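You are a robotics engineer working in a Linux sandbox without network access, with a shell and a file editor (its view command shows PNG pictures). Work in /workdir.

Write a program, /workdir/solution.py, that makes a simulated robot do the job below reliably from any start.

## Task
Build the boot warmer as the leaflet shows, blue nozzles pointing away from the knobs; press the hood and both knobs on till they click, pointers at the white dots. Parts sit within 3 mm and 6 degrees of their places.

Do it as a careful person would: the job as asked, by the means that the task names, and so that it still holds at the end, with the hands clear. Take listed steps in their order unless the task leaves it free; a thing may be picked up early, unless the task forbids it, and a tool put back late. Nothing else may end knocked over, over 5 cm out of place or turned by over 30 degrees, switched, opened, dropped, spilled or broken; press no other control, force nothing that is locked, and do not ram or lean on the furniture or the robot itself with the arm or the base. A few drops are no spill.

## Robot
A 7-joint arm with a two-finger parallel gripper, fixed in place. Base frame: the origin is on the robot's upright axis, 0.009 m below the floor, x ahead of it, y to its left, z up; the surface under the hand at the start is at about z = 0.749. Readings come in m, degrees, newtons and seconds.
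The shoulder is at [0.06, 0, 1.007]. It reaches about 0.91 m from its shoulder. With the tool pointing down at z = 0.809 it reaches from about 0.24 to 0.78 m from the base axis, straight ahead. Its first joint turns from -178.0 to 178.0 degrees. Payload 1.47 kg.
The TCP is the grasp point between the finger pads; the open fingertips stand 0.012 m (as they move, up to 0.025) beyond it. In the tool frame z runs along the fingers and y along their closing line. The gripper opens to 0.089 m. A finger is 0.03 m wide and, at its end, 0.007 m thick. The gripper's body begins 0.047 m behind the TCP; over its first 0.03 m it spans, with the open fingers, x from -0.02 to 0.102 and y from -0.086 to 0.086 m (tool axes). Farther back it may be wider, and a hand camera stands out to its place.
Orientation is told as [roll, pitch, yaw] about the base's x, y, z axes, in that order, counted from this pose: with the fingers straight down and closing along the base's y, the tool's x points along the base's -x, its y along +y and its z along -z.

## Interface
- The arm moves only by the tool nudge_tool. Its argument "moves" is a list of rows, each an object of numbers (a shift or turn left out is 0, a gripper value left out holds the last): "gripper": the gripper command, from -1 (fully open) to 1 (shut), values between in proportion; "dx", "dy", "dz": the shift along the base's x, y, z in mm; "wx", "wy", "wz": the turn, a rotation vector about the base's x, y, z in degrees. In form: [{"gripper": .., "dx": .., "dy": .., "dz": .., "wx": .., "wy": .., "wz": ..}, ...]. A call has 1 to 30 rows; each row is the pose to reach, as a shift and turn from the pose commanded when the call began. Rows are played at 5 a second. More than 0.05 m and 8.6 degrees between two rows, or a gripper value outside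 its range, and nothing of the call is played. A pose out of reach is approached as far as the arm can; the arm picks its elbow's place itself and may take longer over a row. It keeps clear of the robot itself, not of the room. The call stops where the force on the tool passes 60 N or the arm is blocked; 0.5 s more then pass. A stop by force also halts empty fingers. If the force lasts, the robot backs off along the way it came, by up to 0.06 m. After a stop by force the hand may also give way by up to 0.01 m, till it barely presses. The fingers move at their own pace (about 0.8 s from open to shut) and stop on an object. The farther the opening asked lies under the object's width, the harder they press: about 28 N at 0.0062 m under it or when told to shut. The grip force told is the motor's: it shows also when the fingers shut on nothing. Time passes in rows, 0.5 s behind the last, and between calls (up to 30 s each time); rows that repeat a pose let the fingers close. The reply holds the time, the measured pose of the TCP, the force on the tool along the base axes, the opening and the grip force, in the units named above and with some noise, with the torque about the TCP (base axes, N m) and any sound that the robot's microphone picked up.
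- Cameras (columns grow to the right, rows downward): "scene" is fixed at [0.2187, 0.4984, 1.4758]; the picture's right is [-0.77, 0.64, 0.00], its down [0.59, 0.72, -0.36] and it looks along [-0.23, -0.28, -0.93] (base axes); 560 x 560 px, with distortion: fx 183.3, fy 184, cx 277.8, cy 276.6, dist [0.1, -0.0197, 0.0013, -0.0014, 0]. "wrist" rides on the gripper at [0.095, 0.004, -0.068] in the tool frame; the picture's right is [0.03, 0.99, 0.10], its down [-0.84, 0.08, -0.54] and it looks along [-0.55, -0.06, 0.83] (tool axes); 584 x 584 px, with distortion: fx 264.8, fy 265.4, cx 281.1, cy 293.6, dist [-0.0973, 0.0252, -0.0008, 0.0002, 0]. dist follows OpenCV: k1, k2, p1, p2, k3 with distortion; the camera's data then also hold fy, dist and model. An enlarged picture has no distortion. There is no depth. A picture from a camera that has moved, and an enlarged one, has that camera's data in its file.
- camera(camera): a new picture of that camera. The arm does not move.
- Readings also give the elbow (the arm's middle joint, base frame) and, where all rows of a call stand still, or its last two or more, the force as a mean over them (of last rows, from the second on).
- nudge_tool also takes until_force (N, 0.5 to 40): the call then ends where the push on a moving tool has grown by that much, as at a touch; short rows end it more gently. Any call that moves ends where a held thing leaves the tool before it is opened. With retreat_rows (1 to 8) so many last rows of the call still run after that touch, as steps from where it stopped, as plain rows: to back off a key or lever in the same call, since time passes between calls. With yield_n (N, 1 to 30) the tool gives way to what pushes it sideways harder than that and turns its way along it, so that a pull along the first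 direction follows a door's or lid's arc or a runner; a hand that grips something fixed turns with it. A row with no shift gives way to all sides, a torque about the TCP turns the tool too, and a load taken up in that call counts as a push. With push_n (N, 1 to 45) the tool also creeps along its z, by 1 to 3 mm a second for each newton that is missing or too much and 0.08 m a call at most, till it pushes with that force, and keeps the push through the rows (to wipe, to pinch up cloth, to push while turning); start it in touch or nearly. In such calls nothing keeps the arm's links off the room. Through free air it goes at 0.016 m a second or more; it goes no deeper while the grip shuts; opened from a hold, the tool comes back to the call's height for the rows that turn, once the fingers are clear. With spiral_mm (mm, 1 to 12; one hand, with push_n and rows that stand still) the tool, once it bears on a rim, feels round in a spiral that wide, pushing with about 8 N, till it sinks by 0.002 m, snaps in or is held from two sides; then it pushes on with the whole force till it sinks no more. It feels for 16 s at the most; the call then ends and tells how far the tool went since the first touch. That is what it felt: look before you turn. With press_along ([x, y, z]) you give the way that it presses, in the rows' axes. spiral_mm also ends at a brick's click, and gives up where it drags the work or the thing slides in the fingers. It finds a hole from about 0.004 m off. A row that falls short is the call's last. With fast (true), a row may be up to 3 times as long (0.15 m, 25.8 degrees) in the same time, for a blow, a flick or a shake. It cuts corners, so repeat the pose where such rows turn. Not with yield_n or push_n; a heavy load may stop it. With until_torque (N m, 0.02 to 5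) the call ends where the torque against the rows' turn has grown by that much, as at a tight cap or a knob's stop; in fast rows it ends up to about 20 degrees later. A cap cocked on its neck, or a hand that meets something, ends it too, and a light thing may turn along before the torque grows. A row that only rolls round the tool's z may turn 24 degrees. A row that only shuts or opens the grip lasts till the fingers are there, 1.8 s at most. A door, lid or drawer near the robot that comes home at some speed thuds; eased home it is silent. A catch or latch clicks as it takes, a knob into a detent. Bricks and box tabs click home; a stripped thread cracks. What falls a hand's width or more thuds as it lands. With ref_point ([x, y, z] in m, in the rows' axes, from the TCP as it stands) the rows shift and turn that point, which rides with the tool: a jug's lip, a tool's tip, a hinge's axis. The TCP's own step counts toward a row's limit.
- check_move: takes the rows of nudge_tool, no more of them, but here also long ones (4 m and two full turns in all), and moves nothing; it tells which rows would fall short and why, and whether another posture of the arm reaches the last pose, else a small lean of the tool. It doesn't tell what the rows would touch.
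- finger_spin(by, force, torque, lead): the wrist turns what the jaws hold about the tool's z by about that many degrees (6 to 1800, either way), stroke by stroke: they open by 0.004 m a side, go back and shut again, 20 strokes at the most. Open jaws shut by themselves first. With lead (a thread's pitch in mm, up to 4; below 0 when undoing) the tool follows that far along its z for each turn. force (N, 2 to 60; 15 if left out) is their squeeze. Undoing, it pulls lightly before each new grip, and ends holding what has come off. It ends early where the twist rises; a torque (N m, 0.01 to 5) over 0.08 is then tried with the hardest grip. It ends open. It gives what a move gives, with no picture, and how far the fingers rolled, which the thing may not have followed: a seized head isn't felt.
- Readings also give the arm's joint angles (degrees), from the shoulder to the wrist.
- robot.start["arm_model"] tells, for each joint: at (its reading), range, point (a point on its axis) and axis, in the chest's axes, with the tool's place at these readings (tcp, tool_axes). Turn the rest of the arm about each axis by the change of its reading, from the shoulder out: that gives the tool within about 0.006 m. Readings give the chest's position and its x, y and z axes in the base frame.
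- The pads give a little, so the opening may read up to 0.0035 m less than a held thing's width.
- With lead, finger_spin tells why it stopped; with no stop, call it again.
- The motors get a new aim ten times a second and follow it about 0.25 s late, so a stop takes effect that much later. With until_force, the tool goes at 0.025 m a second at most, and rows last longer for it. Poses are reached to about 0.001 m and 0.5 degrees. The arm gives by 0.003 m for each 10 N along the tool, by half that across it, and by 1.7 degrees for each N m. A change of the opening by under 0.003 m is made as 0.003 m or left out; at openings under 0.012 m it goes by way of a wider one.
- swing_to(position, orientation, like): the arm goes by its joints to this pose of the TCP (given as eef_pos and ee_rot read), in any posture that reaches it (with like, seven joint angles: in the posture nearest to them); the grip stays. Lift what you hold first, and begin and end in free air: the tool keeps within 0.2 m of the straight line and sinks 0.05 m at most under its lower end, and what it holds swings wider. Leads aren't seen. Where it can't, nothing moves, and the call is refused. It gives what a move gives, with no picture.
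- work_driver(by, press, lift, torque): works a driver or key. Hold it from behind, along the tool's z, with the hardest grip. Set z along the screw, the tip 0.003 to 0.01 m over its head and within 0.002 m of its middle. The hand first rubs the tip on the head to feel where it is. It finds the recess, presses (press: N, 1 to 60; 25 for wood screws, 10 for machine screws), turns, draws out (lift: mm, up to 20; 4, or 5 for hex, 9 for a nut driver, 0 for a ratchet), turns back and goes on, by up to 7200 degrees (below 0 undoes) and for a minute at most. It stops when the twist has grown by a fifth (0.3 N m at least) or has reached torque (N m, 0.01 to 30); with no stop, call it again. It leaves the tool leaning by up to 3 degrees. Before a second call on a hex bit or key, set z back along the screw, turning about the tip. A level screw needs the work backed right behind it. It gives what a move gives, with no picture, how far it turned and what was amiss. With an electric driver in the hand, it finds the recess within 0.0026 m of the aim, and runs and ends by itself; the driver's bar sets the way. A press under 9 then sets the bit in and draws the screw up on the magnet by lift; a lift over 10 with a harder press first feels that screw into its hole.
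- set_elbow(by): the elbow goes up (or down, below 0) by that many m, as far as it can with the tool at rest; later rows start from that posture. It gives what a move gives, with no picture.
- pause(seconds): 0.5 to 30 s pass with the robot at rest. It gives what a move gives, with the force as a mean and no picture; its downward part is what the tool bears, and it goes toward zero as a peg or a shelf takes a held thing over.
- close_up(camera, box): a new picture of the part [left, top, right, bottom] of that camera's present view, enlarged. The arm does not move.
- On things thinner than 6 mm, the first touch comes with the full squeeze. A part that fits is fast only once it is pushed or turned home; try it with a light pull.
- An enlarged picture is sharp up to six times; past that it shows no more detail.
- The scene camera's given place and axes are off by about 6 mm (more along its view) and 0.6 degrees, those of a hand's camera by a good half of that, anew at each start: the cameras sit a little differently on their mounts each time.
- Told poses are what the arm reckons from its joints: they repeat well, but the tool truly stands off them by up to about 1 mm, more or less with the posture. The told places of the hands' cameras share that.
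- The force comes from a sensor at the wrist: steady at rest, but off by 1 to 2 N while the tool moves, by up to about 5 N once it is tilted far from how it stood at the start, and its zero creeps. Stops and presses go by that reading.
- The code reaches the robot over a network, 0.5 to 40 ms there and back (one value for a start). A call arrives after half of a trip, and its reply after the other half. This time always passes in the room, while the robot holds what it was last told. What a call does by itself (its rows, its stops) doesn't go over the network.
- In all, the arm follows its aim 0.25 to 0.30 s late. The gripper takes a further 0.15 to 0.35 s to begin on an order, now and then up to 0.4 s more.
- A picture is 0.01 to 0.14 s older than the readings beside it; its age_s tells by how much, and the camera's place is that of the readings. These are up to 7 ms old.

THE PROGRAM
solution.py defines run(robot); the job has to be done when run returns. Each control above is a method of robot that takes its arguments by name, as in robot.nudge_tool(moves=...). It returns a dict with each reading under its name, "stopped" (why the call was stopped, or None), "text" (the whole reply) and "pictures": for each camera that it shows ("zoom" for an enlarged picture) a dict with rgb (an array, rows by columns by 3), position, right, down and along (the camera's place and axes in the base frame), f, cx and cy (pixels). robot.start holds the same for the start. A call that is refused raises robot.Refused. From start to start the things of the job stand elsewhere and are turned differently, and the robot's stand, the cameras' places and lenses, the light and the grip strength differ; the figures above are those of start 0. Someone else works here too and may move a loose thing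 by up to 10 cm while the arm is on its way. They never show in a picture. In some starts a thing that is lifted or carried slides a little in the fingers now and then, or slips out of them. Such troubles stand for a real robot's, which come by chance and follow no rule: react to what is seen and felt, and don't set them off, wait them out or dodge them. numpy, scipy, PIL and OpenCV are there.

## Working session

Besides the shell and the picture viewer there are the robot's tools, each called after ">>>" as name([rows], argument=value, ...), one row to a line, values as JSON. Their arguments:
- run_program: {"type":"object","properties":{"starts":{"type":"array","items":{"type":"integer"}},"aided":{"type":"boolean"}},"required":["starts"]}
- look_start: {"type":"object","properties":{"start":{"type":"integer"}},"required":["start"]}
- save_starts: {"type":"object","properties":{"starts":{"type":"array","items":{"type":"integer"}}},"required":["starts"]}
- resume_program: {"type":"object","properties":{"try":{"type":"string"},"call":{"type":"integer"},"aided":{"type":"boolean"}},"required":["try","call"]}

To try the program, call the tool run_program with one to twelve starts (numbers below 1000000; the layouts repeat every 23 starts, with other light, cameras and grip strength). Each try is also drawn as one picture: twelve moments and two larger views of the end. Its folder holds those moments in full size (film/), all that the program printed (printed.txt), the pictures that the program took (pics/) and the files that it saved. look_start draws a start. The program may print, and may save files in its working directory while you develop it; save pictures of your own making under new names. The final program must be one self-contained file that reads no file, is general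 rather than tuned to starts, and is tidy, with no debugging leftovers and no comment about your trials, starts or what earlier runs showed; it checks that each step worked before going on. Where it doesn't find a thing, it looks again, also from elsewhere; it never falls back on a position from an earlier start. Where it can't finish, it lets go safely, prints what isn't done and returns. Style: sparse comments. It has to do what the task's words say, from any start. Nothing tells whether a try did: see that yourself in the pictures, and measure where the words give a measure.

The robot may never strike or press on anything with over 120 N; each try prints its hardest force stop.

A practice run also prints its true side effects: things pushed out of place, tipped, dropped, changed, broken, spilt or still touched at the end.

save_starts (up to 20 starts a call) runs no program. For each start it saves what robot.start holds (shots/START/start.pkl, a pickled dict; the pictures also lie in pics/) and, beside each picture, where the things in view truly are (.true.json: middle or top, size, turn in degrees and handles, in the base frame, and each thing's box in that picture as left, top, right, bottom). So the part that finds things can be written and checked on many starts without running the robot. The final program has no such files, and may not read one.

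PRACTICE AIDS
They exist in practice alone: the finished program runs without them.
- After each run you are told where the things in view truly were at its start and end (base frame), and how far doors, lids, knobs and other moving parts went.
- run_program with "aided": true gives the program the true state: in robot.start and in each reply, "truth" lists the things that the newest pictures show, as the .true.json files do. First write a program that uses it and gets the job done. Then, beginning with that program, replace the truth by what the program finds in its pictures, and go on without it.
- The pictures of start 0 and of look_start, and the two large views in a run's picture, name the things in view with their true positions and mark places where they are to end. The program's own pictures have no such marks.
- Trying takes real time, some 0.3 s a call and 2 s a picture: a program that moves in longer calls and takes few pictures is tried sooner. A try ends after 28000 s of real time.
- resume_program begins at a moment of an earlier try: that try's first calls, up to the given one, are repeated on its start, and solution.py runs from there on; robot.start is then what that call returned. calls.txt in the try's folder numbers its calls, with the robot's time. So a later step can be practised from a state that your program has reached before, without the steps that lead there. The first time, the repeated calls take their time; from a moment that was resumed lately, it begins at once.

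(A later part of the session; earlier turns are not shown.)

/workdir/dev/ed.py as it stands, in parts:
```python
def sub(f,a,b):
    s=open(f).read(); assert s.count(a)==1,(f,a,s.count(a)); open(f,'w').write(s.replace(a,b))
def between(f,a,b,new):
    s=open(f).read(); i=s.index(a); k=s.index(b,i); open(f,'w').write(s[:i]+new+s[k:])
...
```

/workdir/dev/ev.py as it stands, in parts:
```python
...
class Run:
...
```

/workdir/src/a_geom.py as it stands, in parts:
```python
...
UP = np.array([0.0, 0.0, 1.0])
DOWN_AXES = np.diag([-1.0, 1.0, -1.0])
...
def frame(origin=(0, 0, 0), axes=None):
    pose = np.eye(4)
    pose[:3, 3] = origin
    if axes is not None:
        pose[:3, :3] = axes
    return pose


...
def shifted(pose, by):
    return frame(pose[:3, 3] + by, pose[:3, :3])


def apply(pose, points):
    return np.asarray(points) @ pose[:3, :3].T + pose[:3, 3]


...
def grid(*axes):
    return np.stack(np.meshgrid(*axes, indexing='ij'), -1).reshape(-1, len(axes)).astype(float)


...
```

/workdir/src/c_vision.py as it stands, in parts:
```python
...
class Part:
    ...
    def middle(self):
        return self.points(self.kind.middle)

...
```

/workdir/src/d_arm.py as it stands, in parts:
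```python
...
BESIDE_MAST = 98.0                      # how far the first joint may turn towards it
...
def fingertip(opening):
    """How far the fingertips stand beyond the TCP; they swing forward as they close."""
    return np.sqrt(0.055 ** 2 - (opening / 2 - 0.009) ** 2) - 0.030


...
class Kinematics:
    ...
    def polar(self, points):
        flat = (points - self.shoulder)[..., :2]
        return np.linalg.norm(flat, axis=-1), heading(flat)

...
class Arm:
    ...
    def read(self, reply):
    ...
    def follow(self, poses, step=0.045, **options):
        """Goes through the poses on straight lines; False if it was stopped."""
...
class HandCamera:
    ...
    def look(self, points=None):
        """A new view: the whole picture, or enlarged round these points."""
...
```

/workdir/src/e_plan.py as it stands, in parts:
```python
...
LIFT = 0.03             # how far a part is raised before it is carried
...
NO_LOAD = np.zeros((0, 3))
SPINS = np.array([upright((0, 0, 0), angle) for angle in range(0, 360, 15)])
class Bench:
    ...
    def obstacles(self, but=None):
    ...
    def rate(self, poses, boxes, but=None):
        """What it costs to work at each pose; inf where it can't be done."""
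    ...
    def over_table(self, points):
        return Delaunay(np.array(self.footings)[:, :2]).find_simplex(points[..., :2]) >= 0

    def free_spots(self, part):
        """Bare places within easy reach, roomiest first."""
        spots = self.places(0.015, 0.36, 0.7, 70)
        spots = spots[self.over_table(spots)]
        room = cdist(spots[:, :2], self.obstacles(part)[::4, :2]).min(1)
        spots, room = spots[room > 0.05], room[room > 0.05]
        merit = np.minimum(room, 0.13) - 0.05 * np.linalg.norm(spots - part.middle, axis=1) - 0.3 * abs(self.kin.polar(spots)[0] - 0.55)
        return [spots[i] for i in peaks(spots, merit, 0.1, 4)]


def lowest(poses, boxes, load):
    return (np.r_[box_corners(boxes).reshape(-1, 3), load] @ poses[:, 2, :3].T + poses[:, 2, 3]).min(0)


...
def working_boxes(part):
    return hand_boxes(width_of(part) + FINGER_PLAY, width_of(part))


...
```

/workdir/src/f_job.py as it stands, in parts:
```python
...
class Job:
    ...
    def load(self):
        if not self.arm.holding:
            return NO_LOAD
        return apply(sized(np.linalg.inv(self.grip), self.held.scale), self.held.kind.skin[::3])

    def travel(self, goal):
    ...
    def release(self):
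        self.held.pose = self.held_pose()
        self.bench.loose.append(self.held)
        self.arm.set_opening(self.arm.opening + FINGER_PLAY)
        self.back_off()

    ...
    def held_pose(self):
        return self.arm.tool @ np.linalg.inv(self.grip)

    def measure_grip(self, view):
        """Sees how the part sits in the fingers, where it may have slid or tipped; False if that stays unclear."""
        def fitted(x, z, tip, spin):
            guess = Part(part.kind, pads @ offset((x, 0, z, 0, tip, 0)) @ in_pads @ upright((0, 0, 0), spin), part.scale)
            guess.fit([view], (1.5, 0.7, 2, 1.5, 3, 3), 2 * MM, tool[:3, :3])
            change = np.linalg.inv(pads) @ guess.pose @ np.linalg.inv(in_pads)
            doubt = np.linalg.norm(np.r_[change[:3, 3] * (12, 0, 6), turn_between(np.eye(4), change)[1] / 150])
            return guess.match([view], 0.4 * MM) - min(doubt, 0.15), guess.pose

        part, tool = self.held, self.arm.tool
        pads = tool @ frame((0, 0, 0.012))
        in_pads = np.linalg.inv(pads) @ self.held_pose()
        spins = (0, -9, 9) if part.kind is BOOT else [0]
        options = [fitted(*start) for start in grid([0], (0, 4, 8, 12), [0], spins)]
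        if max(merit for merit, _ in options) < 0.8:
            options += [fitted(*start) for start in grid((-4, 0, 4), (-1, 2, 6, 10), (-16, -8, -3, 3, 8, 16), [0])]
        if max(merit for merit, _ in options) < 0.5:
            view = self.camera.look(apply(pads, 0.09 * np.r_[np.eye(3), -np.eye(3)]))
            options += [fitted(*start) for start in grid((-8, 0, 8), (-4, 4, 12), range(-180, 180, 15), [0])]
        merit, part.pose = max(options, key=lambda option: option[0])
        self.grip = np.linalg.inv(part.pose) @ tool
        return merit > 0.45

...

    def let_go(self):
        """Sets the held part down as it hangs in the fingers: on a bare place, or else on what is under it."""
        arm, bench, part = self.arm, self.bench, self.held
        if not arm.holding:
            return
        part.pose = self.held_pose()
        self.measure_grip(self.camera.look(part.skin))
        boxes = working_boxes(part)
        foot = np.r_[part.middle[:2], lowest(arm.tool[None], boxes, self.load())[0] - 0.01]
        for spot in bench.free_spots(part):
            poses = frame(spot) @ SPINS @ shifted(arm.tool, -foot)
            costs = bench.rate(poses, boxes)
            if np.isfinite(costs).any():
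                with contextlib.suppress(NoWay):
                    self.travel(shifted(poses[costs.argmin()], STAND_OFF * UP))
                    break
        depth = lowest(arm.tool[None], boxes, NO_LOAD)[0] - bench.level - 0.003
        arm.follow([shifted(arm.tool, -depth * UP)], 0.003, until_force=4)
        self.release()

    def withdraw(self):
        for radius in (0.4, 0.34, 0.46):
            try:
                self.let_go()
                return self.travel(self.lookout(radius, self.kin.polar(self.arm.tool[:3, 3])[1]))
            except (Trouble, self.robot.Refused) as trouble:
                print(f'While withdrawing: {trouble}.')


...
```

```bash
cd /workdir && ls; ls dev; cat dev/build.sh; cat dev/dbg.py; cat dev/ev.py; cat dev/x_load.py dev/x_resume.py dev/x_drop.py; cat dev/log.sh; cat dev/ed.py
```

```text
dev
pics
runs
shots
solution.py
src
start0
v
ba.py
ba2.py
build.sh
col.py
d5.pkl
data_run.py
dbg.py
drops.py
ed.py
ev.py
fitboot.py
fitshape.py
grip.py
lib0.py
log.sh
mont.py
off.py
ov.py
resume.txt
side.py
st.py
t_base.py
t_cal.py
t_det.py
t_edge.py
t_fall.py
t_find.py
t_grip.py
t_mast.py
t_plan.py
t_show.py
v_grip.py
x_drop.py
x_load.py
x_press.py
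x_prof.py
x_resume.py
#!/bin/bash
# usage: build.sh [extra dev files]
cd /workdir; cat src/[a-z]_*.py "$@" > solution.py; python3 -c "import solution"


# ---- dev instrumentation
import pickle, time, traceback, sys, re
np.set_printoptions(precision=2, suppress=True, linewidth=170)
LOG = []; EV = []; J = {}
class Tap:
    def __init__(s, r): s.r = r; s.start = r.start; s.Refused = r.Refused; s.n = 0; s.t = 0; s.truth = r.start.get('truth')
    def __getattr__(s, name):
        def f(**kw):
            s.n += 1
            try: r = getattr(s.r, name)(**kw)
            except s.Refused as e: print('  REFUSED', s.n, name, e); raise
            s.t = r.get('time_s', s.t); s.truth = r.get('truth') or s.truth
            if 'eef_pos' in r:
                opts = {k: v for k, v in kw.items() if k not in ('moves', 'position', 'orientation', 'like', 'press_along')}
                extra = ' | '.join(l for l in r['text'].split('\n') if l and not re.match(r'(time_s|eef_pos|ee_rot|force|mean force|wrist_torque|opening|gripper_force|joint|elbow|chest|stops so)', l))
                LOG.append((s.n, name, opts, {k: v for k, v in r.items() if k not in ('pictures', 'truth')}))
                if r['stopped'] and opts.get('until_force', 8) > 6 or 'push_n' in opts or re.search('heard|sound|click|thud|short', extra):
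                    print('    #%d t%.0f %s p%s F%s o%.1f %s' % (s.n, s.t, opts, np.array(r['eef_pos']) * 1e3, np.array(r.get('mean force', r['force'])), r['opening'] * 1e3, re.sub('; the commanded.*','',extra).replace('the force on the tool changed by as much as was asked','touch')[:200]))
            return r
        return f
_vi = View.__init__
def vi(self, picture, *a, **k):
    _vi(self, picture, *a, **k); self.picture = picture; self.n = J['tap'].n if J else 0
View.__init__ = vi
def pack(o):
    if isinstance(o, View): return ('VIEW', dict(o.picture, rgb=cv2.imencode('.png', o.picture['rgb'])[1]), np.linalg.inv(o.told) @ o.pose, o.hand, o.warmth, o.n)
    if isinstance(o, Part): return ('PART', o.kind.name, o.pose.copy(), o.scale)
    if isinstance(o, Kind): return ('KIND', o.name)
    if isinstance(o, (list, tuple)): return type(o)(pack(x) for x in o)
    return o
def state():
    j = J['job']; b = j.bench
    return pack([b.base, b.scale, b.level, b.leaflet, list(b.loose), list(b.filled), list(b.footings), j.held, j.grip, j.arm.tool, j.arm.joints, j.arm.opening, j.arm.holding])
_look = HandCamera.look
def look(self, *a, **k):
    v = _look(self, *a, **k); EV.append((sys._getframe(1).f_code.co_name, pack(v), state(), J['tap'].truth)); J['view'] = v; return v
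HandCamera.look = look
def six(a, b):
    d = np.linalg.inv(a) @ b; return np.r_[d[:3, 3] / MM, turn_between(np.eye(4), d)]
def hook(cls, name, before=None, after=None):
    f = getattr(cls, name, None)
    if f is None: return
    def g(self, *a, **k):
        t = time.process_time(); m = before(self, *a) if before else None; r = None
        try:
            r = f(self, *a, **k); return r
        finally:
            if after:
                o = after(self, m, r, *a)
                if o is not None: print('  %s #%d %s [%.0fs]' % (name, J['tap'].n, o, time.process_time() - t))
    setattr(cls, name, g)
_ag = agreement
def agreement(*a): J['ag'] = _ag(*a); return J['ag']
_ch = choose
def choose(c, w, l):
    r = _ch(c, w, l); print('  choose', ' '.join('%s%s%.2f' % (p.kind.name.split()[p.kind in (PIPE, FILTER, HOOD)][:2], '' if p.tilt < 20 else '~', m) for m, p in c if p in r[0]) + ' miss ' + str([k.name for k in r[1]]) + ' next ' + ' '.join('%s%.2f' % (p.kind.name[:6], m) for m, p in sorted(c, key=lambda x: -x[0]) if m > .33 and not any(p.overlaps(o) for o in r[0]))[:70]); return r
hook(Job, 'adopt_base', None, lambda s, m, r, *a: '%s base %s yaw %.1f s %.4f err %s n%d' % (r, s.bench.base[:3, 3] * 1e3, heading(s.bench.base[:3, 0]), s.bench.scale, six(np.eye(4), s.camera.error), len(a[0])))
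hook(Job, 'locate_parts', None, lambda s, m, r, *a: 'loose %d filled %d' % (len(s.bench.loose), len(s.bench.filled)) + (' NO LEAFLET' if s.bench.leaflet is None else ''))
hook(Job, 'confirm', None, lambda s, m, r, k, c: '%s %s %s' % (k.name, r, r and ('at %s tilt %.0f m%.2f' % (s.bench.loose[-1].middle * 1e3, s.bench.loose[-1].tilt, J['ag']))))
hook(Job, 'next_part', None, lambda s, m, r, *a: r and '== %s r%.2f b%.0f tilt %.0f%s t%.0f' % (r[0].kind.name, *s.kin.polar(r[0].middle), np.degrees(np.arctan2(-r[1][2, 0], -r[1][2, 2])), 'M' * int(abs(r[1][2, 1]) > .05), J['tap'].t))
hook(Job, 'inspect', lambda s, p: p.pose, lambda s, m, r, p: '%s m%.2f' % (six(m, p.pose), J['ag']))
hook(Job, 'measure_grip', lambda s, *a: s.grip, lambda s, m, r, v: '%s m%.2f' % (-six(m, s.grip), s.held.match([v], .4 * MM)))
hook(Job, 'measure_seat', lambda s, seat, v: s.bench.seat_pose(seat), lambda s, m, r, seat, v: '%s %s m%.2f' % (seat[1], r is not None and six(m, r), J['ag']))
hook(Job, 'insert', None, lambda s, m, r, home, goal, short: '%s foot %s click %s q%s' % (r, six(goal, s.held_pose())[:3], s.arm.clicked, s.arm.joints.round()))
hook(Job, 'measure_seated', None, lambda s, m, r, p, g: '%s %s tilt %.1f m%.2f' % (p.kind.name, np.array(p.error(g)) * (1e3, 1e3, 1), p.tilt, J['ag']))
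hook(Job, 'press_home', None, lambda s, m, r, p, g: '%s click %s' % (r, s.arm.clicked))
hook(Arm, 'press', lambda s, *a: s.tool[2, 3], lambda s, m, r, *a: 'F %s sank %.1f of %.1f' % (r and round(r), (m - s.tool[2, 3]) * 1e3, a[1] * 1e3))
for name in ('turn_on_seat', 'shove', 'let_go', 'make_room'): hook(Job, name, None, lambda s, m, r, *a: str(r))
hook(Job, 'put_down', None, lambda s, m, r, e: 'at %s tilt %.0f' % (s.held.middle * 1e3, s.held.tilt))
_er = Part.error
def er(p, g): J['er'] = _er(p, g); return J['er']
Part.error = er
hook(Job, 'in_place', None, lambda s, m, r, seat, v: J.setdefault('rv', []).append('%s%s%.2f/%.0f' % (seat[0].name[:2], '' if r else '!', J['ag'], J['er'][2])))
hook(Job, 'review', None, lambda s, m, r, v: ' '.join(J.pop('rv', [])) or None)
def run(robot):
    J['tap'] = tap = Tap(robot); J['job'] = job = Job(tap); t = time.process_time()
    for f in (job.build, job.withdraw):
        try: f()
        except Exception: traceback.print_exc(file=sys.stdout)
    pickle.dump(({k: v for k, v in robot.start.items() if k != 'pictures'}, EV, LOG, state()), open('ev.pkl', 'wb'))
    try: v = verdict(job)
    except Exception as e: v = 'no verdict %r' % e
    print(' ' * 2500 + '\nEND filled %d calls %d t %.0f cpu %.0f | %s | %s' % (len(job.bench.filled), tap.n, tap.t, time.process_time() - t, v, '; '.join(J['tr'])[:300]))
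def ti(self, *a): J.setdefault('tr', []).append(str(a[0]).replace('the ', '')[:34]); Exception.__init__(self, *a)
Trouble.__init__ = ti
def verdict(job):
    J.setdefault('tr', [])
    if not J['tap'].truth: return ''
    T = [x for e in EV[-7:] for x in e[3]]; b = [x for x in T if x['name'] == 'blower base'][-1]; s = b['size'][0] / .3
    def tpose(x):
        P = upright(np.r_[x['centre'][:2], x['foot_top_z'][0]], x['yaw']); return P @ frame((0, -.0114 * s, 0)) if x['name'] == 'boot nozzle' else P
    out = []; worst = np.zeros(3)
    for k, place in SEATS:
        g = tpose(b) @ frame(np.array(place) * s * MM); c = [six(g, tpose(x)) for x in T if x['name'] == k.name]
        if not c: out.append(k.name + ' unseen'); continue
        e = min(c, key=lambda e: np.linalg.norm(e[:3])); e = np.array([np.hypot(*e[:2]), e[2], e[5] * k.keyed]); worst = np.maximum(worst, abs(e))
        if (abs(e) > (2.4, 2, 3)).any(): out.append('%s %s' % (k.name, e))
    return 'worst %s %s' % (worst, ' '.join(out)[:90])
exec(open('/workdir/dev/off.py').read())
def unpack(o):
    if isinstance(o,tuple) and o and isinstance(o[0],str):
        if o[0]=='VIEW':
            p=dict(o[1],rgb=cv2.imdecode(o[1]['rgb'],1)); v=View(p,o[2],o[3],o[4]); v.rgb=p['rgb']; v.n=o[5]; v.err=o[2]; return v
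        if o[0]=='PART': return Part(KN[o[1]],o[2],o[3])
        if o[0]=='KIND': return KN[o[1]]
    if isinstance(o,(list,tuple)): return type(o)(unpack(x) for x in o)
    return o
class Fake:
    Refused=Exception
    def __init__(s,st): s.start=st
def six(a,b):
    d=np.linalg.inv(a)@b; return np.r_[d[:3,3]/MM,turn_between(np.eye(4),d)]
class Run:
    def __init__(s,name):
        s.dir=sorted(glob.glob(f'/workdir/runs/*{name}'))[-1]; s.st,s.EV,s.LOG,s.end=pickle.load(open(s.dir+'/ev.pkl','rb'))
        w=json.load(open(s.dir+'/pics/000_wrist.json')); w['rgb']=cv2.imread(s.dir+'/pics/000_wrist.png'); w['dist']=np.array(w['dist']); s.st['pictures']={'wrist':w}
    def view(s,i): return unpack(s.EV[i][1])
    def job(s,i):
        j=Job(Fake(s.st)); b=j.bench
        b.base,b.scale,b.level,b.leaflet,b.loose,b.filled,b.footings,j.held,j.grip,j.arm.tool,j.arm.joints,j.arm.opening,j.arm.holding=unpack(s.EV[i][2] if i is not None else s.end)
        e=s.EV[-1 if i is None else i][1]; j.camera.error=e[2]; j.camera.warmth=e[4]; j.calibrated=len(b.footings)>0; return j
    def idx(s,tag): return [i for i,e in enumerate(s.EV) if e[0]==tag]
    def at(s,n): return [i for i,e in enumerate(s.EV) if e[1][5]<=n][-1]
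KN={k.name:k for k,_ in SEATS}
def unpack(o):
    if isinstance(o,tuple) and o and isinstance(o[0],str):
        if o[0]=='PART': return Part(KN[o[1]],o[2],o[3])
        if o[0]=='KIND': return KN[o[1]]
    if isinstance(o,(list,tuple)): return type(o)(unpack(x) for x in o)
    return o
def revive(robot,name,n):
    st,E,_,_=pickle.load(open(f'/workdir/runs/{name}/ev.pkl','rb')); e=[e for e in E if e[1][5]>=n][0]
    J['tap']=tap=Tap(robot); tap.start=dict(robot.pause(seconds=.5),arm_model=st['arm_model'],pictures=robot.camera(camera='wrist')['pictures']); J['job']=j=Job(tap); b=j.bench
    b.base,b.scale,b.level,b.leaflet,b.loose,b.filled,b.footings=unpack(e[2])[:7]; j.camera.error=e[1][2]; j.camera.warmth=e[1][4]; j.calibrated=True
    return j


_run = run
def run(robot):
    name, n = open('/workdir/dev/resume.txt').read().split()
    j = revive(robot, name, int(n)); t = time.process_time(); tap = J['tap']
    for f in (j.build, j.withdraw):
        try: f()
        except Exception: traceback.print_exc(file=sys.stdout)
    pickle.dump(({k: v for k, v in tap.start.items() if k != 'pictures'}, EV, LOG, state()), open('ev.pkl', 'wb'))
    print(' ' * 2500 + '\nEND filled %d calls %d t %.0f cpu %.0f | %s | %s' % (len(j.bench.filled), tap.n, tap.t, time.process_time() - t, verdict(j), '; '.join(J['tr'])[:300]))


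# ---- practice only: open the fingers at a random moment of a carry
_nudge = Arm.nudge
DR = {'rng': None, 'at': None}
def nudge(self, rows, **o):
    if DR['rng'] is None: DR['rng'] = np.random.default_rng(int(self.robot.start['pictures']['wrist']['rgb'].sum()))
    if not self.holding: DR['at'] = None
    elif DR['at'] is None: DR['at'] = DR['rng'].uniform(3, 32) if DR['rng'].random() < .38 else 1e9
    if self.holding and not o:
        DR['at'] -= len(rows)
        if DR['at'] < 0:
            rows = rows[:int(len(rows) + DR['at']) + 1]; rows[-1] = dict(rows[-1], gripper=float(1 - 2 * (self.opening + .012) / FULL_OPENING)); rows.append(rows[-1]); self.holding = False
            _nudge(self, rows); p = J['job'].held_pose(); b = J['job'].bench
            print('FORCED', J['job'].held.kind.name, (apply(np.linalg.inv(b.base), p[:3, 3]) * 1e3).round()); raise Trouble('D')
    _nudge(self, rows, **o)
Arm.nudge = nudge
#!/bin/bash
# usage: log.sh run [before] [after] [pattern]
grep -v '^ *$' /workdir/runs/*$1/printed.txt | grep -v 'adopt\|locate_parts\|  review\|measure_seat ' | sed -E 's/ \[[0-9]s\]$//; s/ +/ /g; s/(choose) ([a-z]{2}[0-9.]+ )+/\1 .. /' | grep -B${2:-3} -A${3:-3} -E "${4:-Looking|While|REFUSED|Traceback}" | cut -c1-170 | uniq
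def sub(f,a,b):
    s=open(f).read(); assert s.count(a)==1,(f,a,s.count(a)); open(f,'w').write(s.replace(a,b))
def between(f,a,b,new):
    s=open(f).read(); i=s.index(a); k=s.index(b,i); open(f,'w').write(s[:i]+new+s[k:])
G='src/a_geom.py'; K='src/b_kit.py'; V='src/c_vision.py'; E='src/e_plan.py'; F='src/f_job.py'; D='src/d_arm.py'
```

```bash
cd /workdir && cat dev/off.py; grep -v '^ *$' runs/019_start78/printed.txt | grep -n -A22 '#45[0-9] ==' | cut -c1-220 | head -60; cat > /tmp/a.py <<'E'
exec(open('/workdir/dev/ev.py').read())
r=Run('019_start78')
for n,name,o,rep in r.LOG:
    if 452<n<480: print(n,name,o,'t%.1f'%rep['time_s'],np.array(rep['eef_pos'])*1e3,rep['ee_rot'],rep['force'],rep['opening'],rep['stopped'])
print([(i,e[0],e[1][5]) for i,e in enumerate(r.EV) if 450<e[1][5]<480])
E
python3 /tmp/a.py
```

```text
import sys,pickle,glob,time,json
for f in sorted(glob.glob('/workdir/src/[a-z]_*.py')): exec(compile(open(f).read(),f,'exec'))
np.set_printoptions(precision=2,suppress=True,linewidth=170)
KINDS=[k for k,_ in SEATS]; KN={k.name:k for k in KINDS}
def tpose(x,s):
    P=upright(np.r_[x['centre'][:2],x['foot_top_z'][0]],x['yaw'])
    return P@frame((0,-.0114*s,0)) if x['name']=='boot nozzle' else P
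def load(n):
    T,st,mount,log=pickle.load(open(glob.glob(f'/workdir/runs/*_start{n}/data.pkl')[0],'rb'))
    V=[]
    for tag,p,q,op,_ in log:
        p=dict(p,rgb=cv2.imdecode(p['rgb'],1)); v=View(p,np.eye(4)); v.tag=tag; v.rgb=p['rgb']
        if tag=='wide':
            for c in box_corners(hand_boxes(op)[:6]): v.cover(apply(v.pose@np.linalg.inv(mount),c))
        V.append(v)
    return T,T[0]['size'][0]/.3,V,st
def draw(v,items,z=1):
    im=cv2.resize(np.clip(np.exp(v.tone)-14,0,255).astype(np.uint8),None,fx=z,fy=z); im[cv2.resize(v.clear,None,fx=z,fy=z)==0]//=2
    for sh,m in items:
        for u in v.trace(sh,m)[1]: cv2.circle(im,tuple(np.round((u+.5)*z-.5).astype(int)),0 if z==1 else 1,(0,255,255),-1)
    return im[...,::-1]
def truecal(v,T,s):
    # per-view camera correction from the truth
    for reach in (10,6,4,2,2):
        M=[]
        for x in T:
            sh=KN[x['name']].shape if x['name'] in KN else BASE; m=sized(tpose(x,s),s); p,u,n,_=v.trace(sh,m); w,c=v.edges_near(u,n,reach); M.append((apply(m,p),u+w[:,None]*n,n,c))
        P,U,N,C=(np.concatenate(a) for a in zip(*M))
        f=lambda x:((v.lens.project(apply(np.linalg.inv(v.pose@offset(x)),P))-U)*N).sum(1)
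        r=f(np.zeros(6)); J=np.array([f(e)-r for e in np.eye(6)*1e-3]).T*1e3; x=np.zeros(6)
        for i in range(5): w=C/(1+((r+J@x)/reach*2)**2); x=-np.linalg.solve(J.T@(J*w[:,None])+np.eye(6),J.T@(w*r))
        v.correct(np.linalg.inv(v.told)@v.pose@offset(x))
88:  next_part #456 == glove nozzle r0.68 b24 tilt -30 t597 [1s]
89-  inspect #462 [ 0.15 -0.89  0.07 -0.03  0.02 -0.01] m0.83 [0s]
90-  measure_grip #472 [  0.74  -0.03   3.04  -0.99 -15.82  -2.49] m0.49 [1s]
91-  measure_grip #478 [  5.02   0.08   7.    -0.05 -11.57  -0.36] m0.67 [1s]
92-  measure_grip #484 [-0.11  0.09 -0.7  -0.    0.41 -0.04] m0.56 [2s]
93-  measure_seat #484 (35, 42, 131.0) [-0.13  0.28 -0.02 -0.01 -0.01  0.03] m0.73 [1s]
94-    #487 t632 {} p[461.7 518.4 955.4] F[-0.4  0.2  3.4] o36.9 stopped in row 2: the force on the tool passed its limit at 66 N (the readings are from after the stop)
95-Looking again: the arm was stopped.
96-    #506 t657 {} p[  19.3  398.  1190.1] F[-0.4  0.2  1. ] o0.0 heard: thud | stopped in row 1: the held thing left the tool
97-    #507 t658 {} p[  19.3  398.  1190. ] F[-0.34  0.04  1.05] o46.8 heard: thud
98-Looking again: the part slipped out of the fingers.
99-  adopt_base #544 True base [393.83 512.25 739.  ] yaw -34.4 s 1.0521 err [-2.   -1.9   7.    0.12  0.18 -0.13] n7 [3s]
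100-  review #544 gl0.78/0 ai0.87/-0 ai0.86/-0 ai0.90/-0 ti0.77/-2 he0.77/-2 sc0.68/-0 fi0.85/0 [0s]
101-  choose pi0.83 pi0.79 bo0.88 bo0.84 miss ['glove nozzle'] next 
102-  choose  miss ['glove nozzle', 'glove nozzle'] next 
103-  confirm #544 glove nozzle False False [0s]
104-  choose  miss ['glove nozzle', 'glove nozzle'] next 
105-  confirm #544 glove nozzle False False [0s]
106-  choose  miss ['glove nozzle', 'glove nozzle'] next 
107-  confirm #544 glove nozzle False False [0s]
108-  choose  miss ['glove nozzle', 'glove nozzle'] next 
109-  confirm #544 glove nozzle False False [0s]
110-  choose  miss ['glove nozzle', 'glove nozzle'] next 
453 nudge_tool {'until_force': 5} t594.1 [392.3 562.1 912.4] [-0.1, 30.0, -64.6] [0.1, 0.0, 1.8] 0.0396 stopped in row 16: the force on the tool changed by as much as was asked; the commanded pose now lies on the row's line, as far along as the tool got
454 nudge_tool {} t595.3 [391.3 562.  912.4] [-0.1, 30.0, -64.6] [0.2, 0.1, 1.1] 0.0507 None
455 nudge_tool {} t597.0 [404.9 534.7 963.6] [-0.1, 30.0, -64.6] [0.4, 0.0, 0.8] 0.0507 None
457 nudge_tool {} t599.1 [404.5 534.9 964.2] [-0.1, 30.0, -64.6] [0.3, 0.1, 1.1] 0.0507 None
458 swing_to {} t600.2 [673.  237.8 885.8] [-0.1, 30.4, -104.7] [-0.2, 0.1, 0.7] 0.0507 None
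459 nudge_tool {} t601.1 [673.8 234.3 826.5] [0.2, 29.9, -105.3] [0.1, 0.2, 1.1] 0.0507 None
460 nudge_tool {} t601.9 [673.2 236.5 825.9] [0.1, 29.8, -104.8] [0.3, -0.1, 1.1] 0.0507 None
461 nudge_tool {} t602.8 [673.3 236.4 826. ] [0.1, 29.8, -104.9] [0.2, 0.0, 1.1] 0.0507 None
463 nudge_tool {} t603.7 [673.5 235.4 825.9] [0.1, 29.8, -104.9] [0.3, 0.0, 0.7] 0.0507 None
464 nudge_tool {'until_force': 8} t606.6 [681.7 265.2 773.6] [-0.1, 30.2, -105.0] [0.1, 0.4, 0.9] 0.0507 None
465 nudge_tool {} t608.0 [681.7 265.1 773.7] [-0.1, 30.2, -104.9] [0.1, 0.4, 0.9] 0.0399 None
466 nudge_tool {} t609.3 [681.  264.8 803.3] [-0.1, 30.2, -105.0] [0.1, 0.1, 0.7] 0.0372 None
467 nudge_tool {} t610.3 [681.1 264.9 803.2] [-0.1, 30.2, -105.0] [0.0, 0.2, 0.7] 0.0372 None
468 nudge_tool {} t614.0 [452.6 520.6 959.6] [-0.2, 29.9, -64.7] [0.2, 0.1, 1.0] 0.0369 None
469 nudge_tool {} t614.8 [452.4 520.2 958.1] [-0.3, 29.9, -64.7] [-0.1, -0.1, 0.6] 0.0369 None
470 nudge_tool {} t615.7 [452.4 520.2 958. ] [-0.3, 29.9, -64.7] [-0.1, -0.1, 0.7] 0.0369 None
473 nudge_tool {} t618.0 [452.4 520.2 958. ] [-0.3, 29.9, -64.7] [-0.1, 0.0, 0.8] 0.0369 None
474 nudge_tool {} t619.7 [455.8 519.9 962. ] [-2.7, 45.9, -53.1] [-0.2, -0.2, 0.8] 0.0369 None
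475 nudge_tool {} t620.4 [456.  519.9 961.2] [-3.6, 45.7, -53.0] [0.2, -0.2, 0.9] 0.0369 None
476 nudge_tool {} t621.4 [456.  519.7 961. ] [-3.6, 45.7, -53.1] [-0.1, -0.2, 0.9] 0.0369 None
479 nudge_tool {} t623.6 [456.  519.7 961.1] [-3.6, 45.7, -53.0] [-0.1, -0.2, 1.0] 0.0369 None
[(64, 'measure_seated', 456), (65, 'inspect', 462), (66, 'place', 471), (67, 'place', 472), (68, 'place', 477), (69, 'place', 478)]
```

```bash
cd /workdir && sed -n '/def clearance/,/return room/p' src/e_plan.py && cat > /tmp/e.py <<'E'
exec(open('dev/ed.py').read())
sub(F,'''        if max(merit for merit, _ in options) < 0.5:
            view = self.camera.look(apply(pads, 0.09 * np.r_[np.eye(3), -np.eye(3)]))
            options += [fitted(*start) for start in grid((-8, 0, 8), (-4, 4, 12), range(-180, 180, 15), [0])]
''','')
between(F,'    def let_go(self):','    def withdraw(self):','''    def let_go(self):
        """Sets the held part down as it hangs in the fingers: on a bare place, or else on what is under it."""
        arm, bench, part = self.arm, self.bench, self.held
        if not arm.holding:
            return
        part.pose = self.held_pose()
        if not self.measure_grip(self.camera.look(part.skin)):
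            part.pose = frame(apply(arm.tool, fingertip(arm.opening) * UP), DOWN_AXES)      # at worst, it dangles
            self.grip = np.linalg.inv(part.pose) @ arm.tool
        boxes = working_boxes(part)
        foot = np.r_[part.middle[:2], lowest(arm.tool[None], boxes, self.load())[0] - 0.01]
        if bench.room_at(foot[None], part)[0] < 0.04:
            for spot in bench.free_spots(part):
                poses = frame(spot) @ SPINS @ shifted(arm.tool, -foot)
                costs = bench.rate(poses, boxes)
                if np.isfinite(costs).any():
                    with contextlib.suppress(NoWay):
                        self.travel(shifted(poses[costs.argmin()], LIFT * UP))
                        break
        depth = lowest(arm.tool[None], boxes, NO_LOAD)[0] - bench.level - 0.003
        arm.follow([shifted(arm.tool, -depth * UP)], 0.003, until_force=4)
        self.release()

''')
sub(E,'''        spots = spots[self.over_table(spots)]
        room = cdist(spots[:, :2], self.obstacles(part)[::4, :2]).min(1)
''','''        room = self.room_at(spots, part)
''')
sub(E,'''    def free_spots(self, part):''','''    def room_at(self, spots, but):
        """How much bare table there is round each spot."""
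        return cdist(spots[:, :2], self.obstacles(but)[::4, :2]).min(1) * self.over_table(spots)

    def free_spots(self, part):''')
E
python3 /tmp/e.py; grep -n "footings" src/*.py
```

```text
    def clearance(self, poses, joints, boxes, but=None, load=NO_LOAD):
        """The room, up to 3 cm, that hand, forearm and load (points in the tool's frame) have at each pose."""
        points = self.obstacles(but).astype(np.float32)
        tall = points[points[:, 2] > self.level + 0.06][::5]
        boxes = (boxes + np.array([[-3 * MM], [3 * MM]]) * (np.arange(len(boxes)) > 1)[:, None, None]).astype(np.float32)
        low, high = boxes.min((0, 1)) - 0.03, boxes.max((0, 1)) + 0.03
        room = lowest(poses, boxes, load) - self.level
        tree = KDTree(points) if len(load) else None
        for i, (pose, links) in enumerate(zip(poses.astype(np.float32), self.kin.forward(joints)[1])):
            local = (points - pose[:3, 3]) @ pose[:3, :3]
            local[:, 1] = abs(local[:, 1])
            local = local[local[:, 2] < high[2]]
            hand = box_distance(boxes, local[((local > low) & (local < high)).all(1)])
            limb = np.vstack([spaced(links[3], links[5], 0.06), apply(pose, [(0, 0, -0.22), (0, 0, -0.3)])])
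            room[i] = min(room[i], hand.min(initial=0.03), cdist(limb, tall).min() - 0.07)
            if tree:
                room[i] = min(room[i], tree.query(apply(pose, load), distance_upper_bound=0.04)[0].min() - 4 * MM)
        return room
src/e_plan.py:24:        self.footings = []      # where things have stood; the table spans at least these
src/e_plan.py:145:        return Delaunay(np.array(self.footings)[:, :2]).find_simplex(points[..., :2]) >= 0
src/f_job.py:180:        bench.footings += [part.middle for part in bench.loose] + list(bench.on_base(grid((-150, 150), (-85, 85), [0])))
src/f_job.py:207:        """Those of the places that have wood near them; spots with bare wood all round are noted as footings."""
src/f_job.py:212:        bench.footings += list(spots[(wood > 0.97) & (np.linalg.norm(spots - bench.base[:3, 3], axis=1) < 0.45)][::5])
src/f_job.py:213:        known = np.vstack([spots[wood > 0.4], bench.base[:3, 3], *bench.footings])
```

```bash
cd /workdir && cat > /tmp/e.py <<'E'
exec(open('dev/ed.py').read())
between(F,'''        if bench.room_at(foot[None], part)[0] < 0.04:''','''        depth = lowest(''','''        under = np.r_[foot[:2], bench.level]
        if bench.room_at(under[None], part)[0] < 0.04 or np.isinf(bench.rate(shifted(arm.tool, under - foot)[None], boxes)[0]):
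            for spot in bench.free_spots(part):
                poses = frame(spot) @ SPINS @ shifted(arm.tool, -foot)
                costs = bench.rate(poses, boxes)
                if np.isfinite(costs).any():
                    with contextlib.suppress(NoWay):
                        self.travel(shifted(poses[costs.argmin()], LIFT * UP))
                        break
''')
E
python3 /tmp/e.py; echo '019_start78 457' > dev/resume.txt; dev/build.sh dev/dbg.py dev/x_load.py dev/x_resume.py; sed -n 455,459p runs/019_start78/calls.txt | cut -c1-150
```

```text
455 597.0 s nudge_tool
456 597.1 s close_up
457 599.1 s nudge_tool
458 600.2 s swing_to
459 601.1 s nudge_tool
```

>>> resume_program(try="019_start78", call=456, aided=true)

```text
start 78: the program ran to its end; ended at 1166 s after 379 calls; force stops 0; side effects: none; picture: runs/020_start78/film.png
truly, at the start (base frame, m): blower base middle [0.394, 0.513, 0.778], turned -35.0 degrees; air pipe middle [0.226, 0.767, 0.788], turned -125.0 degrees; air pipe middle [0.181, 0.645, 0.788], turned 33.0 degrees; air pipe middle [0.087, 0.589, 0.788], turned -167.0 degrees; air pipe middle [0.546, 0.226, 0.788], turned 55.0 degrees; air pipe middle [0.583, 0.565, 0.788], turned 55.0 degrees; air pipe middle [0.19, 0.444, 0.788], turned 80.0 degrees; glove nozzle middle [0.627, 0.378, 0.782], turned 130.0 degrees; boot nozzle middle [0.163, 0.8, 0.778], turned -90.0 degrees; glove nozzle middle [0.683, 0.273, 0.782], turned -12.0 degrees; boot nozzle middle [0.661, 0.483, 0.778], turned -153.0 degrees; air filter middle [0.326, 0.302, 0.758], turned -143.0 degrees; scent cartridge middle [0.411, 0.267, 0.759], turned -145.0 degrees; filter hood middle [0.304, 0.384, 0.761], turned -158.0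 degrees; timer knob middle [0.469, 0.31, 0.749], turned 106.0 degrees; heat knob middle [0.593, 0.457, 0.749], turned 123.0 degrees
truly, at the end (base frame, m): blower base middle [0.394, 0.513, 0.778], turned -35.0 degrees; air pipe middle [0.327, 0.611, 0.847], turned 120.0 degrees; air pipe middle [0.388, 0.57, 0.847], turned 164.0 degrees; air pipe middle [0.449, 0.528, 0.847], turned 174.0 degrees; air pipe middle [0.327, 0.612, 0.926], turned -84.0 degrees; air pipe middle [0.51, 0.487, 0.847], turned 96.0 degrees; air pipe middle [0.509, 0.487, 0.926], turned 13.0 degrees; glove nozzle middle [0.388, 0.57, 0.92], turned -174.0 degrees; boot nozzle middle [0.334, 0.621, 0.995], turned -35.0 degrees; glove nozzle middle [0.449, 0.528, 0.92], turned 37.0 degrees; boot nozzle middle [0.516, 0.497, 0.995], turned -34.0 degrees; air filter middle [0.277, 0.539, 0.817], turned -178.0 degrees; scent cartridge middle [0.345, 0.493, 0.819], turned -180.0 degrees; filter hood middle [0.277, 0.539, 0.821], turned -118.0 degrees; timer knob middle [0.41, 0.448, 0.809], turned -37.0 degrees; heat knob middle [0.467, 0.409, 0.809], turned -35.0 degrees
                                                                                                                                                                                                                                                                                                                                                                                                                                                                                                                                                                                                                                                                                                                                                                                                                                                                                                                                                                                                                                                                                                                                                                                                                                                                              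                                                                                                                                                                                                                                                                                                                                                                                                                                                                                                                                                                                                                                                                                                                                                                                                                                                                                                                                                                                                                                                                                                                  
END filled 15 calls 377 t 1166 cpu 97 | worst [2.44 1.01 2.  ] air pipe [2.44 0.01 0.  ] | part shifted in fingers; part slipped out of fingers; arm was held up on its way; there is no clear way
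```

```bash
cd /workdir && dev/log.sh 020_start78 4 5; cat > /tmp/a.py <<'E'
exec(open('/workdir/dev/ev.py').read())
r=Run('020_start78')
for n,name,o,rep in r.LOG:
    if 8<n<30: print(n,name,o,'t%.1f'%rep['time_s'],np.array(rep['eef_pos'])*1e3,rep['ee_rot'],rep['force'],rep['opening'],rep['stopped'])
E
python3 /tmp/a.py
```

```text
 let_go #0 None
 choose .. miss [] next 
 next_part #35 == glove nozzle r0.68 b24 tilt -30 t629
 inspect #40 [-0.29 -0.76 0.13 0.01 0.03 0.02] m0.83
Looking again: the part shifted in the fingers.
 measure_grip #45 [ 3.01 -0.05 -1.46 -0.49 -16.18 -1.25] m0.65
 let_go #48 None
 choose .. miss [] next 
 next_part #83 == glove nozzle r0.68 b24 tilt -30 t693
 inspect #89 [ 0.07 -0.78 0.08 -0.02 0.02 -0.01] m0.82
--
 next_part #181 == boot nozzle r0.77 b40 tilt 19M t868
 inspect #187 [ 0.46 -0.04 0.3 0.04 -0.01 0.02] m0.94
 #193 t890 {} p[583.5 255.8 836.3] F[0. 0.8 0.9] o0.0 stopped in row 19: the held thing left the tool
 put_down #195 at [654.78 493.23 777.81] tilt 0
Looking again: the part slipped out of the fingers.
 let_go #195 None
 choose miss ['boot nozzle'] next 
 choose miss ['boot nozzle', 'boot nozzle'] next 
 confirm #230 boot nozzle False False
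 choose bo~0.76 miss ['boot nozzle'] next 
--
 next_part #245 == boot nozzle r0.64 b24 tilt -60 t952
 inspect #251 [ 0.35 -0.25 0.38 -0.04 -0.1 0.08] m0.89
 #259 t983 {} p[ 72.7 558.4 1058.8] F[-1.7 0.6 0.2] o39.6 stopped in row 2: the arm was blocked (arm near the robot's body)
 put_down #259 at [645.43 263.2 758.19] tilt 97
Looking again: the arm was held up on its way.
 measure_grip #260 [ 0.96 0.86 -0.14 2.5 -0.26 -0.2 ] m0.88
 let_go #266 None
 choose miss ['boot nozzle'] next 
 choose miss ['boot nozzle', 'boot nozzle'] next 
 confirm #301 boot nozzle False FalseTraceback (most recent call last):
  File "/tmp/a.py", line 2, in <module>
    r=Run('020_start78')
  File "<string>", line 18, in __init__
FileNotFoundError: [Errno 2] No such file or directory: '/workdir/runs/020_start78/pics/000_wrist.json'
```

```bash
cd /workdir && ls runs/020_start78/pics | head -3; cp runs/019_start78/pics/000_wrist.* runs/020_start78/pics/; dev/log.sh 020_start78 0 40 'held up'; cat > /tmp/a.py <<'E'
exec(open('/workdir/dev/ev.py').read())
r=Run('020_start78')
for n,name,o,rep in r.LOG:
    if 41<n<50 or 254<n<267: print(n,name,o,'t%.1f'%rep['time_s'],np.array(rep['eef_pos'])*1e3,rep['ee_rot'],rep['joint angles'],rep['opening'],rep['stopped'])
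E
python3 /tmp/a.py
```

```text
500_zoom.json
500_zoom.png
502_wrist.json
Looking again: the arm was held up on its way.
 measure_grip #260 [ 0.96 0.86 -0.14 2.5 -0.26 -0.2 ] m0.88
 let_go #266 None
 choose miss ['boot nozzle'] next 
 choose miss ['boot nozzle', 'boot nozzle'] next 
 confirm #301 boot nozzle False False
 choose bo~0.77 miss ['boot nozzle'] next 
 confirm #316 boot nozzle True at [ 68.28 480.87 758.29] tilt 97 m0.79
 next_part #316 == boot nozzle r0.48 b89 tilt -60 t1078
 inspect #321 [ 0.45 -0.73 1.2 0.54 -0.13 0.04] m0.85
 measure_grip #333 [-1.16 -0.23 1.52 -2.25 0.61 -0.13] m0.77
 insert #335 True foot [-0.17 -0.06 5.15] click False q[ 81. 32. -21. 90. -56. 63. 111.]
 measure_seated #338 boot nozzle [ 1.02 -0.42 1.3 ] tilt 0.7 m0.84
 let_go #338 None
 choose miss [] next 
 let_go #373 None
END filled 15 calls 377 t 1166 cpu 97 | worst [2.44 1.01 2. ] air pipe [2.44 0.01 0. ] | part shifted in fingers; part slipped out of fingers; arm was held up on its way;
42 nudge_tool {'until_force': 8} t654.6 [681.3 264.4 774.3] [-0.4, 29.9, -105.2] [15.8, 45.5, 2.6, 89.4, 42.0, 36.1, -90.1] 0.0507 None
43 nudge_tool {} t655.8 [681.1 264.4 774.3] [-0.4, 29.9, -105.2] [15.8, 45.4, 2.6, 89.5, 42.1, 36.1, -90.2] 0.0399 None
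44 nudge_tool {} t657.1 [681.1 264.  804.2] [-0.4, 29.9, -105.3] [16.0, 42.1, 1.9, 90.0, 40.5, 38.6, -87.8] 0.0363 None
46 nudge_tool {'until_force': 4} t659.9 [681.8 263.7 796.6] [-0.2, 30.0, -105.1] [15.7, 42.9, 2.4, 90.1, 40.8, 37.5, -88.6] 0.0363 stopped in row 6: the force on the tool changed by as much as was asked; the commanded pose now lies on the row's line, as far along as the tool got
47 nudge_tool {} t661.2 [681.8 263.7 796.6] [-0.2, 30.0, -105.1] [15.7, 42.9, 2.4, 90.1, 40.8, 37.5, -88.6] 0.0477 None
48 nudge_tool {} t663.0 [673.6 234.7 848.1] [-0.2, 30.0, -105.2] [13.6, 34.9, 1.4, 94.3, 39.2, 42.1, -88.0] 0.0477 None
49 nudge_tool {} t664.0 [673.4 234.4 886.6] [-0.2, 30.0, -105.2] [13.8, 31.6, 0.6, 93.3, 37.0, 45.9, -84.7] 0.0477 None
255 nudge_tool {} t969.0 [641.5 246.9 807.2] [14.3, -36.0, -96.7] [35.4, 52.5, -0.3, 69.7, -37.2, 75.4, -37.4] 0.0396 None
256 nudge_tool {} t974.2 [641.4 246.7 993.9] [14.4, -36.1, -96.8] [36.9, 44.1, -0.5, 54.9, -35.6, 94.8, -50.2] 0.0396 None
257 nudge_tool {} t975.5 [ 622.6  239.  1072.9] [14.3, -36.0, -96.6] [38.1, 40.6, -1.1, 48.3, -36.0, 103.4, -55.5] 0.0396 None
258 nudge_tool {} t982.1 [ 100.6  558.8 1057.1] [17.1, 57.1, -172.9] [108.1, 34.6, -2.0, 68.7, -50.0, 106.6, 106.7] 0.0396 None
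259 nudge_tool {} t983.4 [  72.7  558.4 1058.8] [8.1, 58.7, 179.2] [106.6, 34.4, 5.0, 68.8, -53.4, 108.7, 113.9] 0.0396 stopped in row 2: the arm was blocked (arm near the robot's body); the commanded pose is now the measured one
261 nudge_tool {'until_force': 4} t990.2 [ 76.3 558.3 969.5] [8.2, 58.8, 179.1] [105.0, 37.4, 5.4, 77.4, -52.0, 101.1, 122.7] 0.0396 None
262 nudge_tool {'until_force': 4} t996.8 [ 72.9 558.3 880.2] [8.2, 58.8, 179.1] [104.7, 44.0, 5.5, 80.4, -51.8, 94.9, 130.1] 0.0396 None
263 nudge_tool {'until_force': 4} t1003.4 [ 71.9 558.6 790.9] [8.2, 58.8, 179.6] [104.7, 53.0, 4.9, 79.6, -52.6, 89.0, 135.8] 0.0396 None
264 nudge_tool {'until_force': 4} t1005.3 [ 73.3 558.2 770.1] [8.2, 58.8, 179.1] [104.6, 55.6, 4.7, 78.4, -52.5, 88.1, 137.0] 0.0396 None
265 nudge_tool {} t1006.4 [ 73.3 558.1 770. ] [8.2, 58.8, 179.1] [104.6, 55.6, 4.7, 78.4, -52.5, 88.1, 137.0] 0.0504 None
266 nudge_tool {} t1008.2 [ 21.8 567.6 800.6] [8.2, 58.6, 179.2] [107.5, 57.8, 8.1, 69.1, -51.8, 96.5, 134.9] 0.0504 None
```

```bash
cd /workdir && cat > /tmp/e.py <<'E'
exec(open('dev/ed.py').read())
sub(E,'''        merit = np.minimum(room, 0.13) - 0.05 * np.linalg.norm(spots - part.middle, axis=1) - 0.3 * abs(self.kin.polar(spots)[0] - 0.55)
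''','''        radius, bearing = self.kin.polar(spots)
        merit = (np.minimum(room, 0.13) - 0.05 * np.linalg.norm(spots - part.middle, axis=1) - 0.3 * abs(radius - 0.55)
                 - 0.002 * np.maximum(0, bearing - BESIDE_MAST + 33))
''')
E
python3 /tmp/e.py; echo '019_start80 491' > dev/resume.txt; dev/build.sh dev/dbg.py dev/x_load.py dev/x_resume.py; sed -n 488,493p runs/019_start80/calls.txt | cut -c1-150; dev/log.sh 019_start80 3 1 | head -12
```

```text
488 660.0 s swing_to
489 661.0 s nudge_tool
490 662.0 s nudge_tool
491 662.0 s close_up
492 663.0 s nudge_tool
493 666.2 s swing_to
 measure_seated #486 boot nozzle [ 0.1 1.13 -0.35] tilt 0.4 m0.94
 next_part #486 == boot nozzle r0.45 b94 tilt -10 t654
 inspect #491 [ 4.3 7.25 -0. -0. -0. 1.52] m0.12
Looking again: the boot nozzle is not where it was.
 choose miss ['boot nozzle'] next boot n0.37 boot n0.35
--
 confirm #541 boot nozzle False False
 choose miss ['boot nozzle', 'boot nozzle'] next 
 confirm #541 boot nozzle False False
Looking again: found no boot nozzle that can be taken.
 choose miss ['boot nozzle'] next boot n0.34
--
```

>>> resume_program(try="019_start80", call=491, aided=true)

```text
start 80: the program ran to its end; ended at 813 s after 117 calls; force stops 0; side effects: none; picture: runs/021_start80/film.png
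truly, at the start (base frame, m): blower base middle [0.358, 0.45, 0.771], turned -28.0 degrees; air pipe middle [0.191, 0.684, 0.781], turned -142.0 degrees; air pipe middle [0.088, 0.649, 0.781], turned 167.0 degrees; air pipe middle [0.43, 0.572, 0.781], turned -80.0 degrees; air pipe middle [0.212, 0.272, 0.781], turned -172.0 degrees; air pipe middle [0.617, 0.418, 0.781], turned -78.0 degrees; air pipe middle [0.654, 0.261, 0.781], turned -143.0 degrees; glove nozzle middle [0.572, 0.177, 0.774], turned 95.0 degrees; boot nozzle middle [0.517, 0.293, 0.771], turned -132.0 degrees; glove nozzle middle [0.123, 0.587, 0.774], turned 61.0 degrees; boot nozzle middle [0.02, 0.447, 0.771], turned 115.0 degrees; air filter middle [0.594, 0.27, 0.751], turned 127.0 degrees; scent cartridge middle [0.087, 0.492, 0.752], turned 119.0 degrees; filter hood middle [0.131, 0.363, 0.754], turned 114.0 degrees; timer knob middle [0.337, 0.203, 0.742], turned -83.0 degrees; heat knob middle [0.323, 0.286, 0.742], turned 57.0 degrees
truly, at the end (base frame, m): blower base middle [0.358, 0.45, 0.771], turned -28.0 degrees; air pipe middle [0.411, 0.472, 0.839], turned -4.0 degrees; air pipe middle [0.476, 0.439, 0.918], turned 154.0 degrees; air pipe middle [0.281, 0.54, 0.839], turned 162.0 degrees; air pipe middle [0.281, 0.541, 0.918], turned -80.0 degrees; air pipe middle [0.476, 0.438, 0.839], turned -121.0 degrees; air pipe middle [0.346, 0.506, 0.839], turned -81.0 degrees; glove nozzle middle [0.347, 0.506, 0.912], turned 172.0 degrees; boot nozzle middle [0.482, 0.449, 0.986], turned -28.0 degrees; glove nozzle middle [0.412, 0.472, 0.912], turned -117.0 degrees; boot nozzle middle [0.286, 0.551, 0.986], turned -28.0 degrees; air filter middle [0.241, 0.462, 0.81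], turned 99.0 degrees; scent cartridge middle [0.312, 0.425, 0.811], turned 92.0 degrees; filter hood middle [0.241, 0.462, 0.813], turned 151.0 degrees; timer knob middle [0.383, 0.388, 0.801], turned -26.0 degrees; heat knob middle [0.443, 0.356, 0.801], turned -27.0 degrees
                                                                                                                                                                                                                                                                                                                                                                                                                                                                                                                                                                                                                                                                                                                                                                                                                                                                                                                                                                                                                                                                                                                                                                                                                                                                                                                                                                                                                                                                                                                                                                                                                                                                                                                                                                                                                                                                                                                                                                                                                                                                                                                                                                                                         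                                                                                                                                                                                                                                                                                                                        
END filled 15 calls 115 t 813 cpu 31 | worst [1.81 1.39 2.  ]  |
```

```bash
cd /workdir && ls runs/021_start80 runs/021_start80/film; python3 -m pyflakes --version 2>&1 | head -1
```

```text
runs/021_start80:
calls.txt
ev.pkl
film
film.png
pics
printed.txt
solution.py

runs/021_start80/film:
00_0s.png
01_26s.png
02_66s.png
03_112s.png
04_140s.png
05_198s.png
06_247s.png
07_345s.png
08_430s.png
09_537s.png
10_748s.png
11_813s.png
python3.13: No module named pyflakes
```

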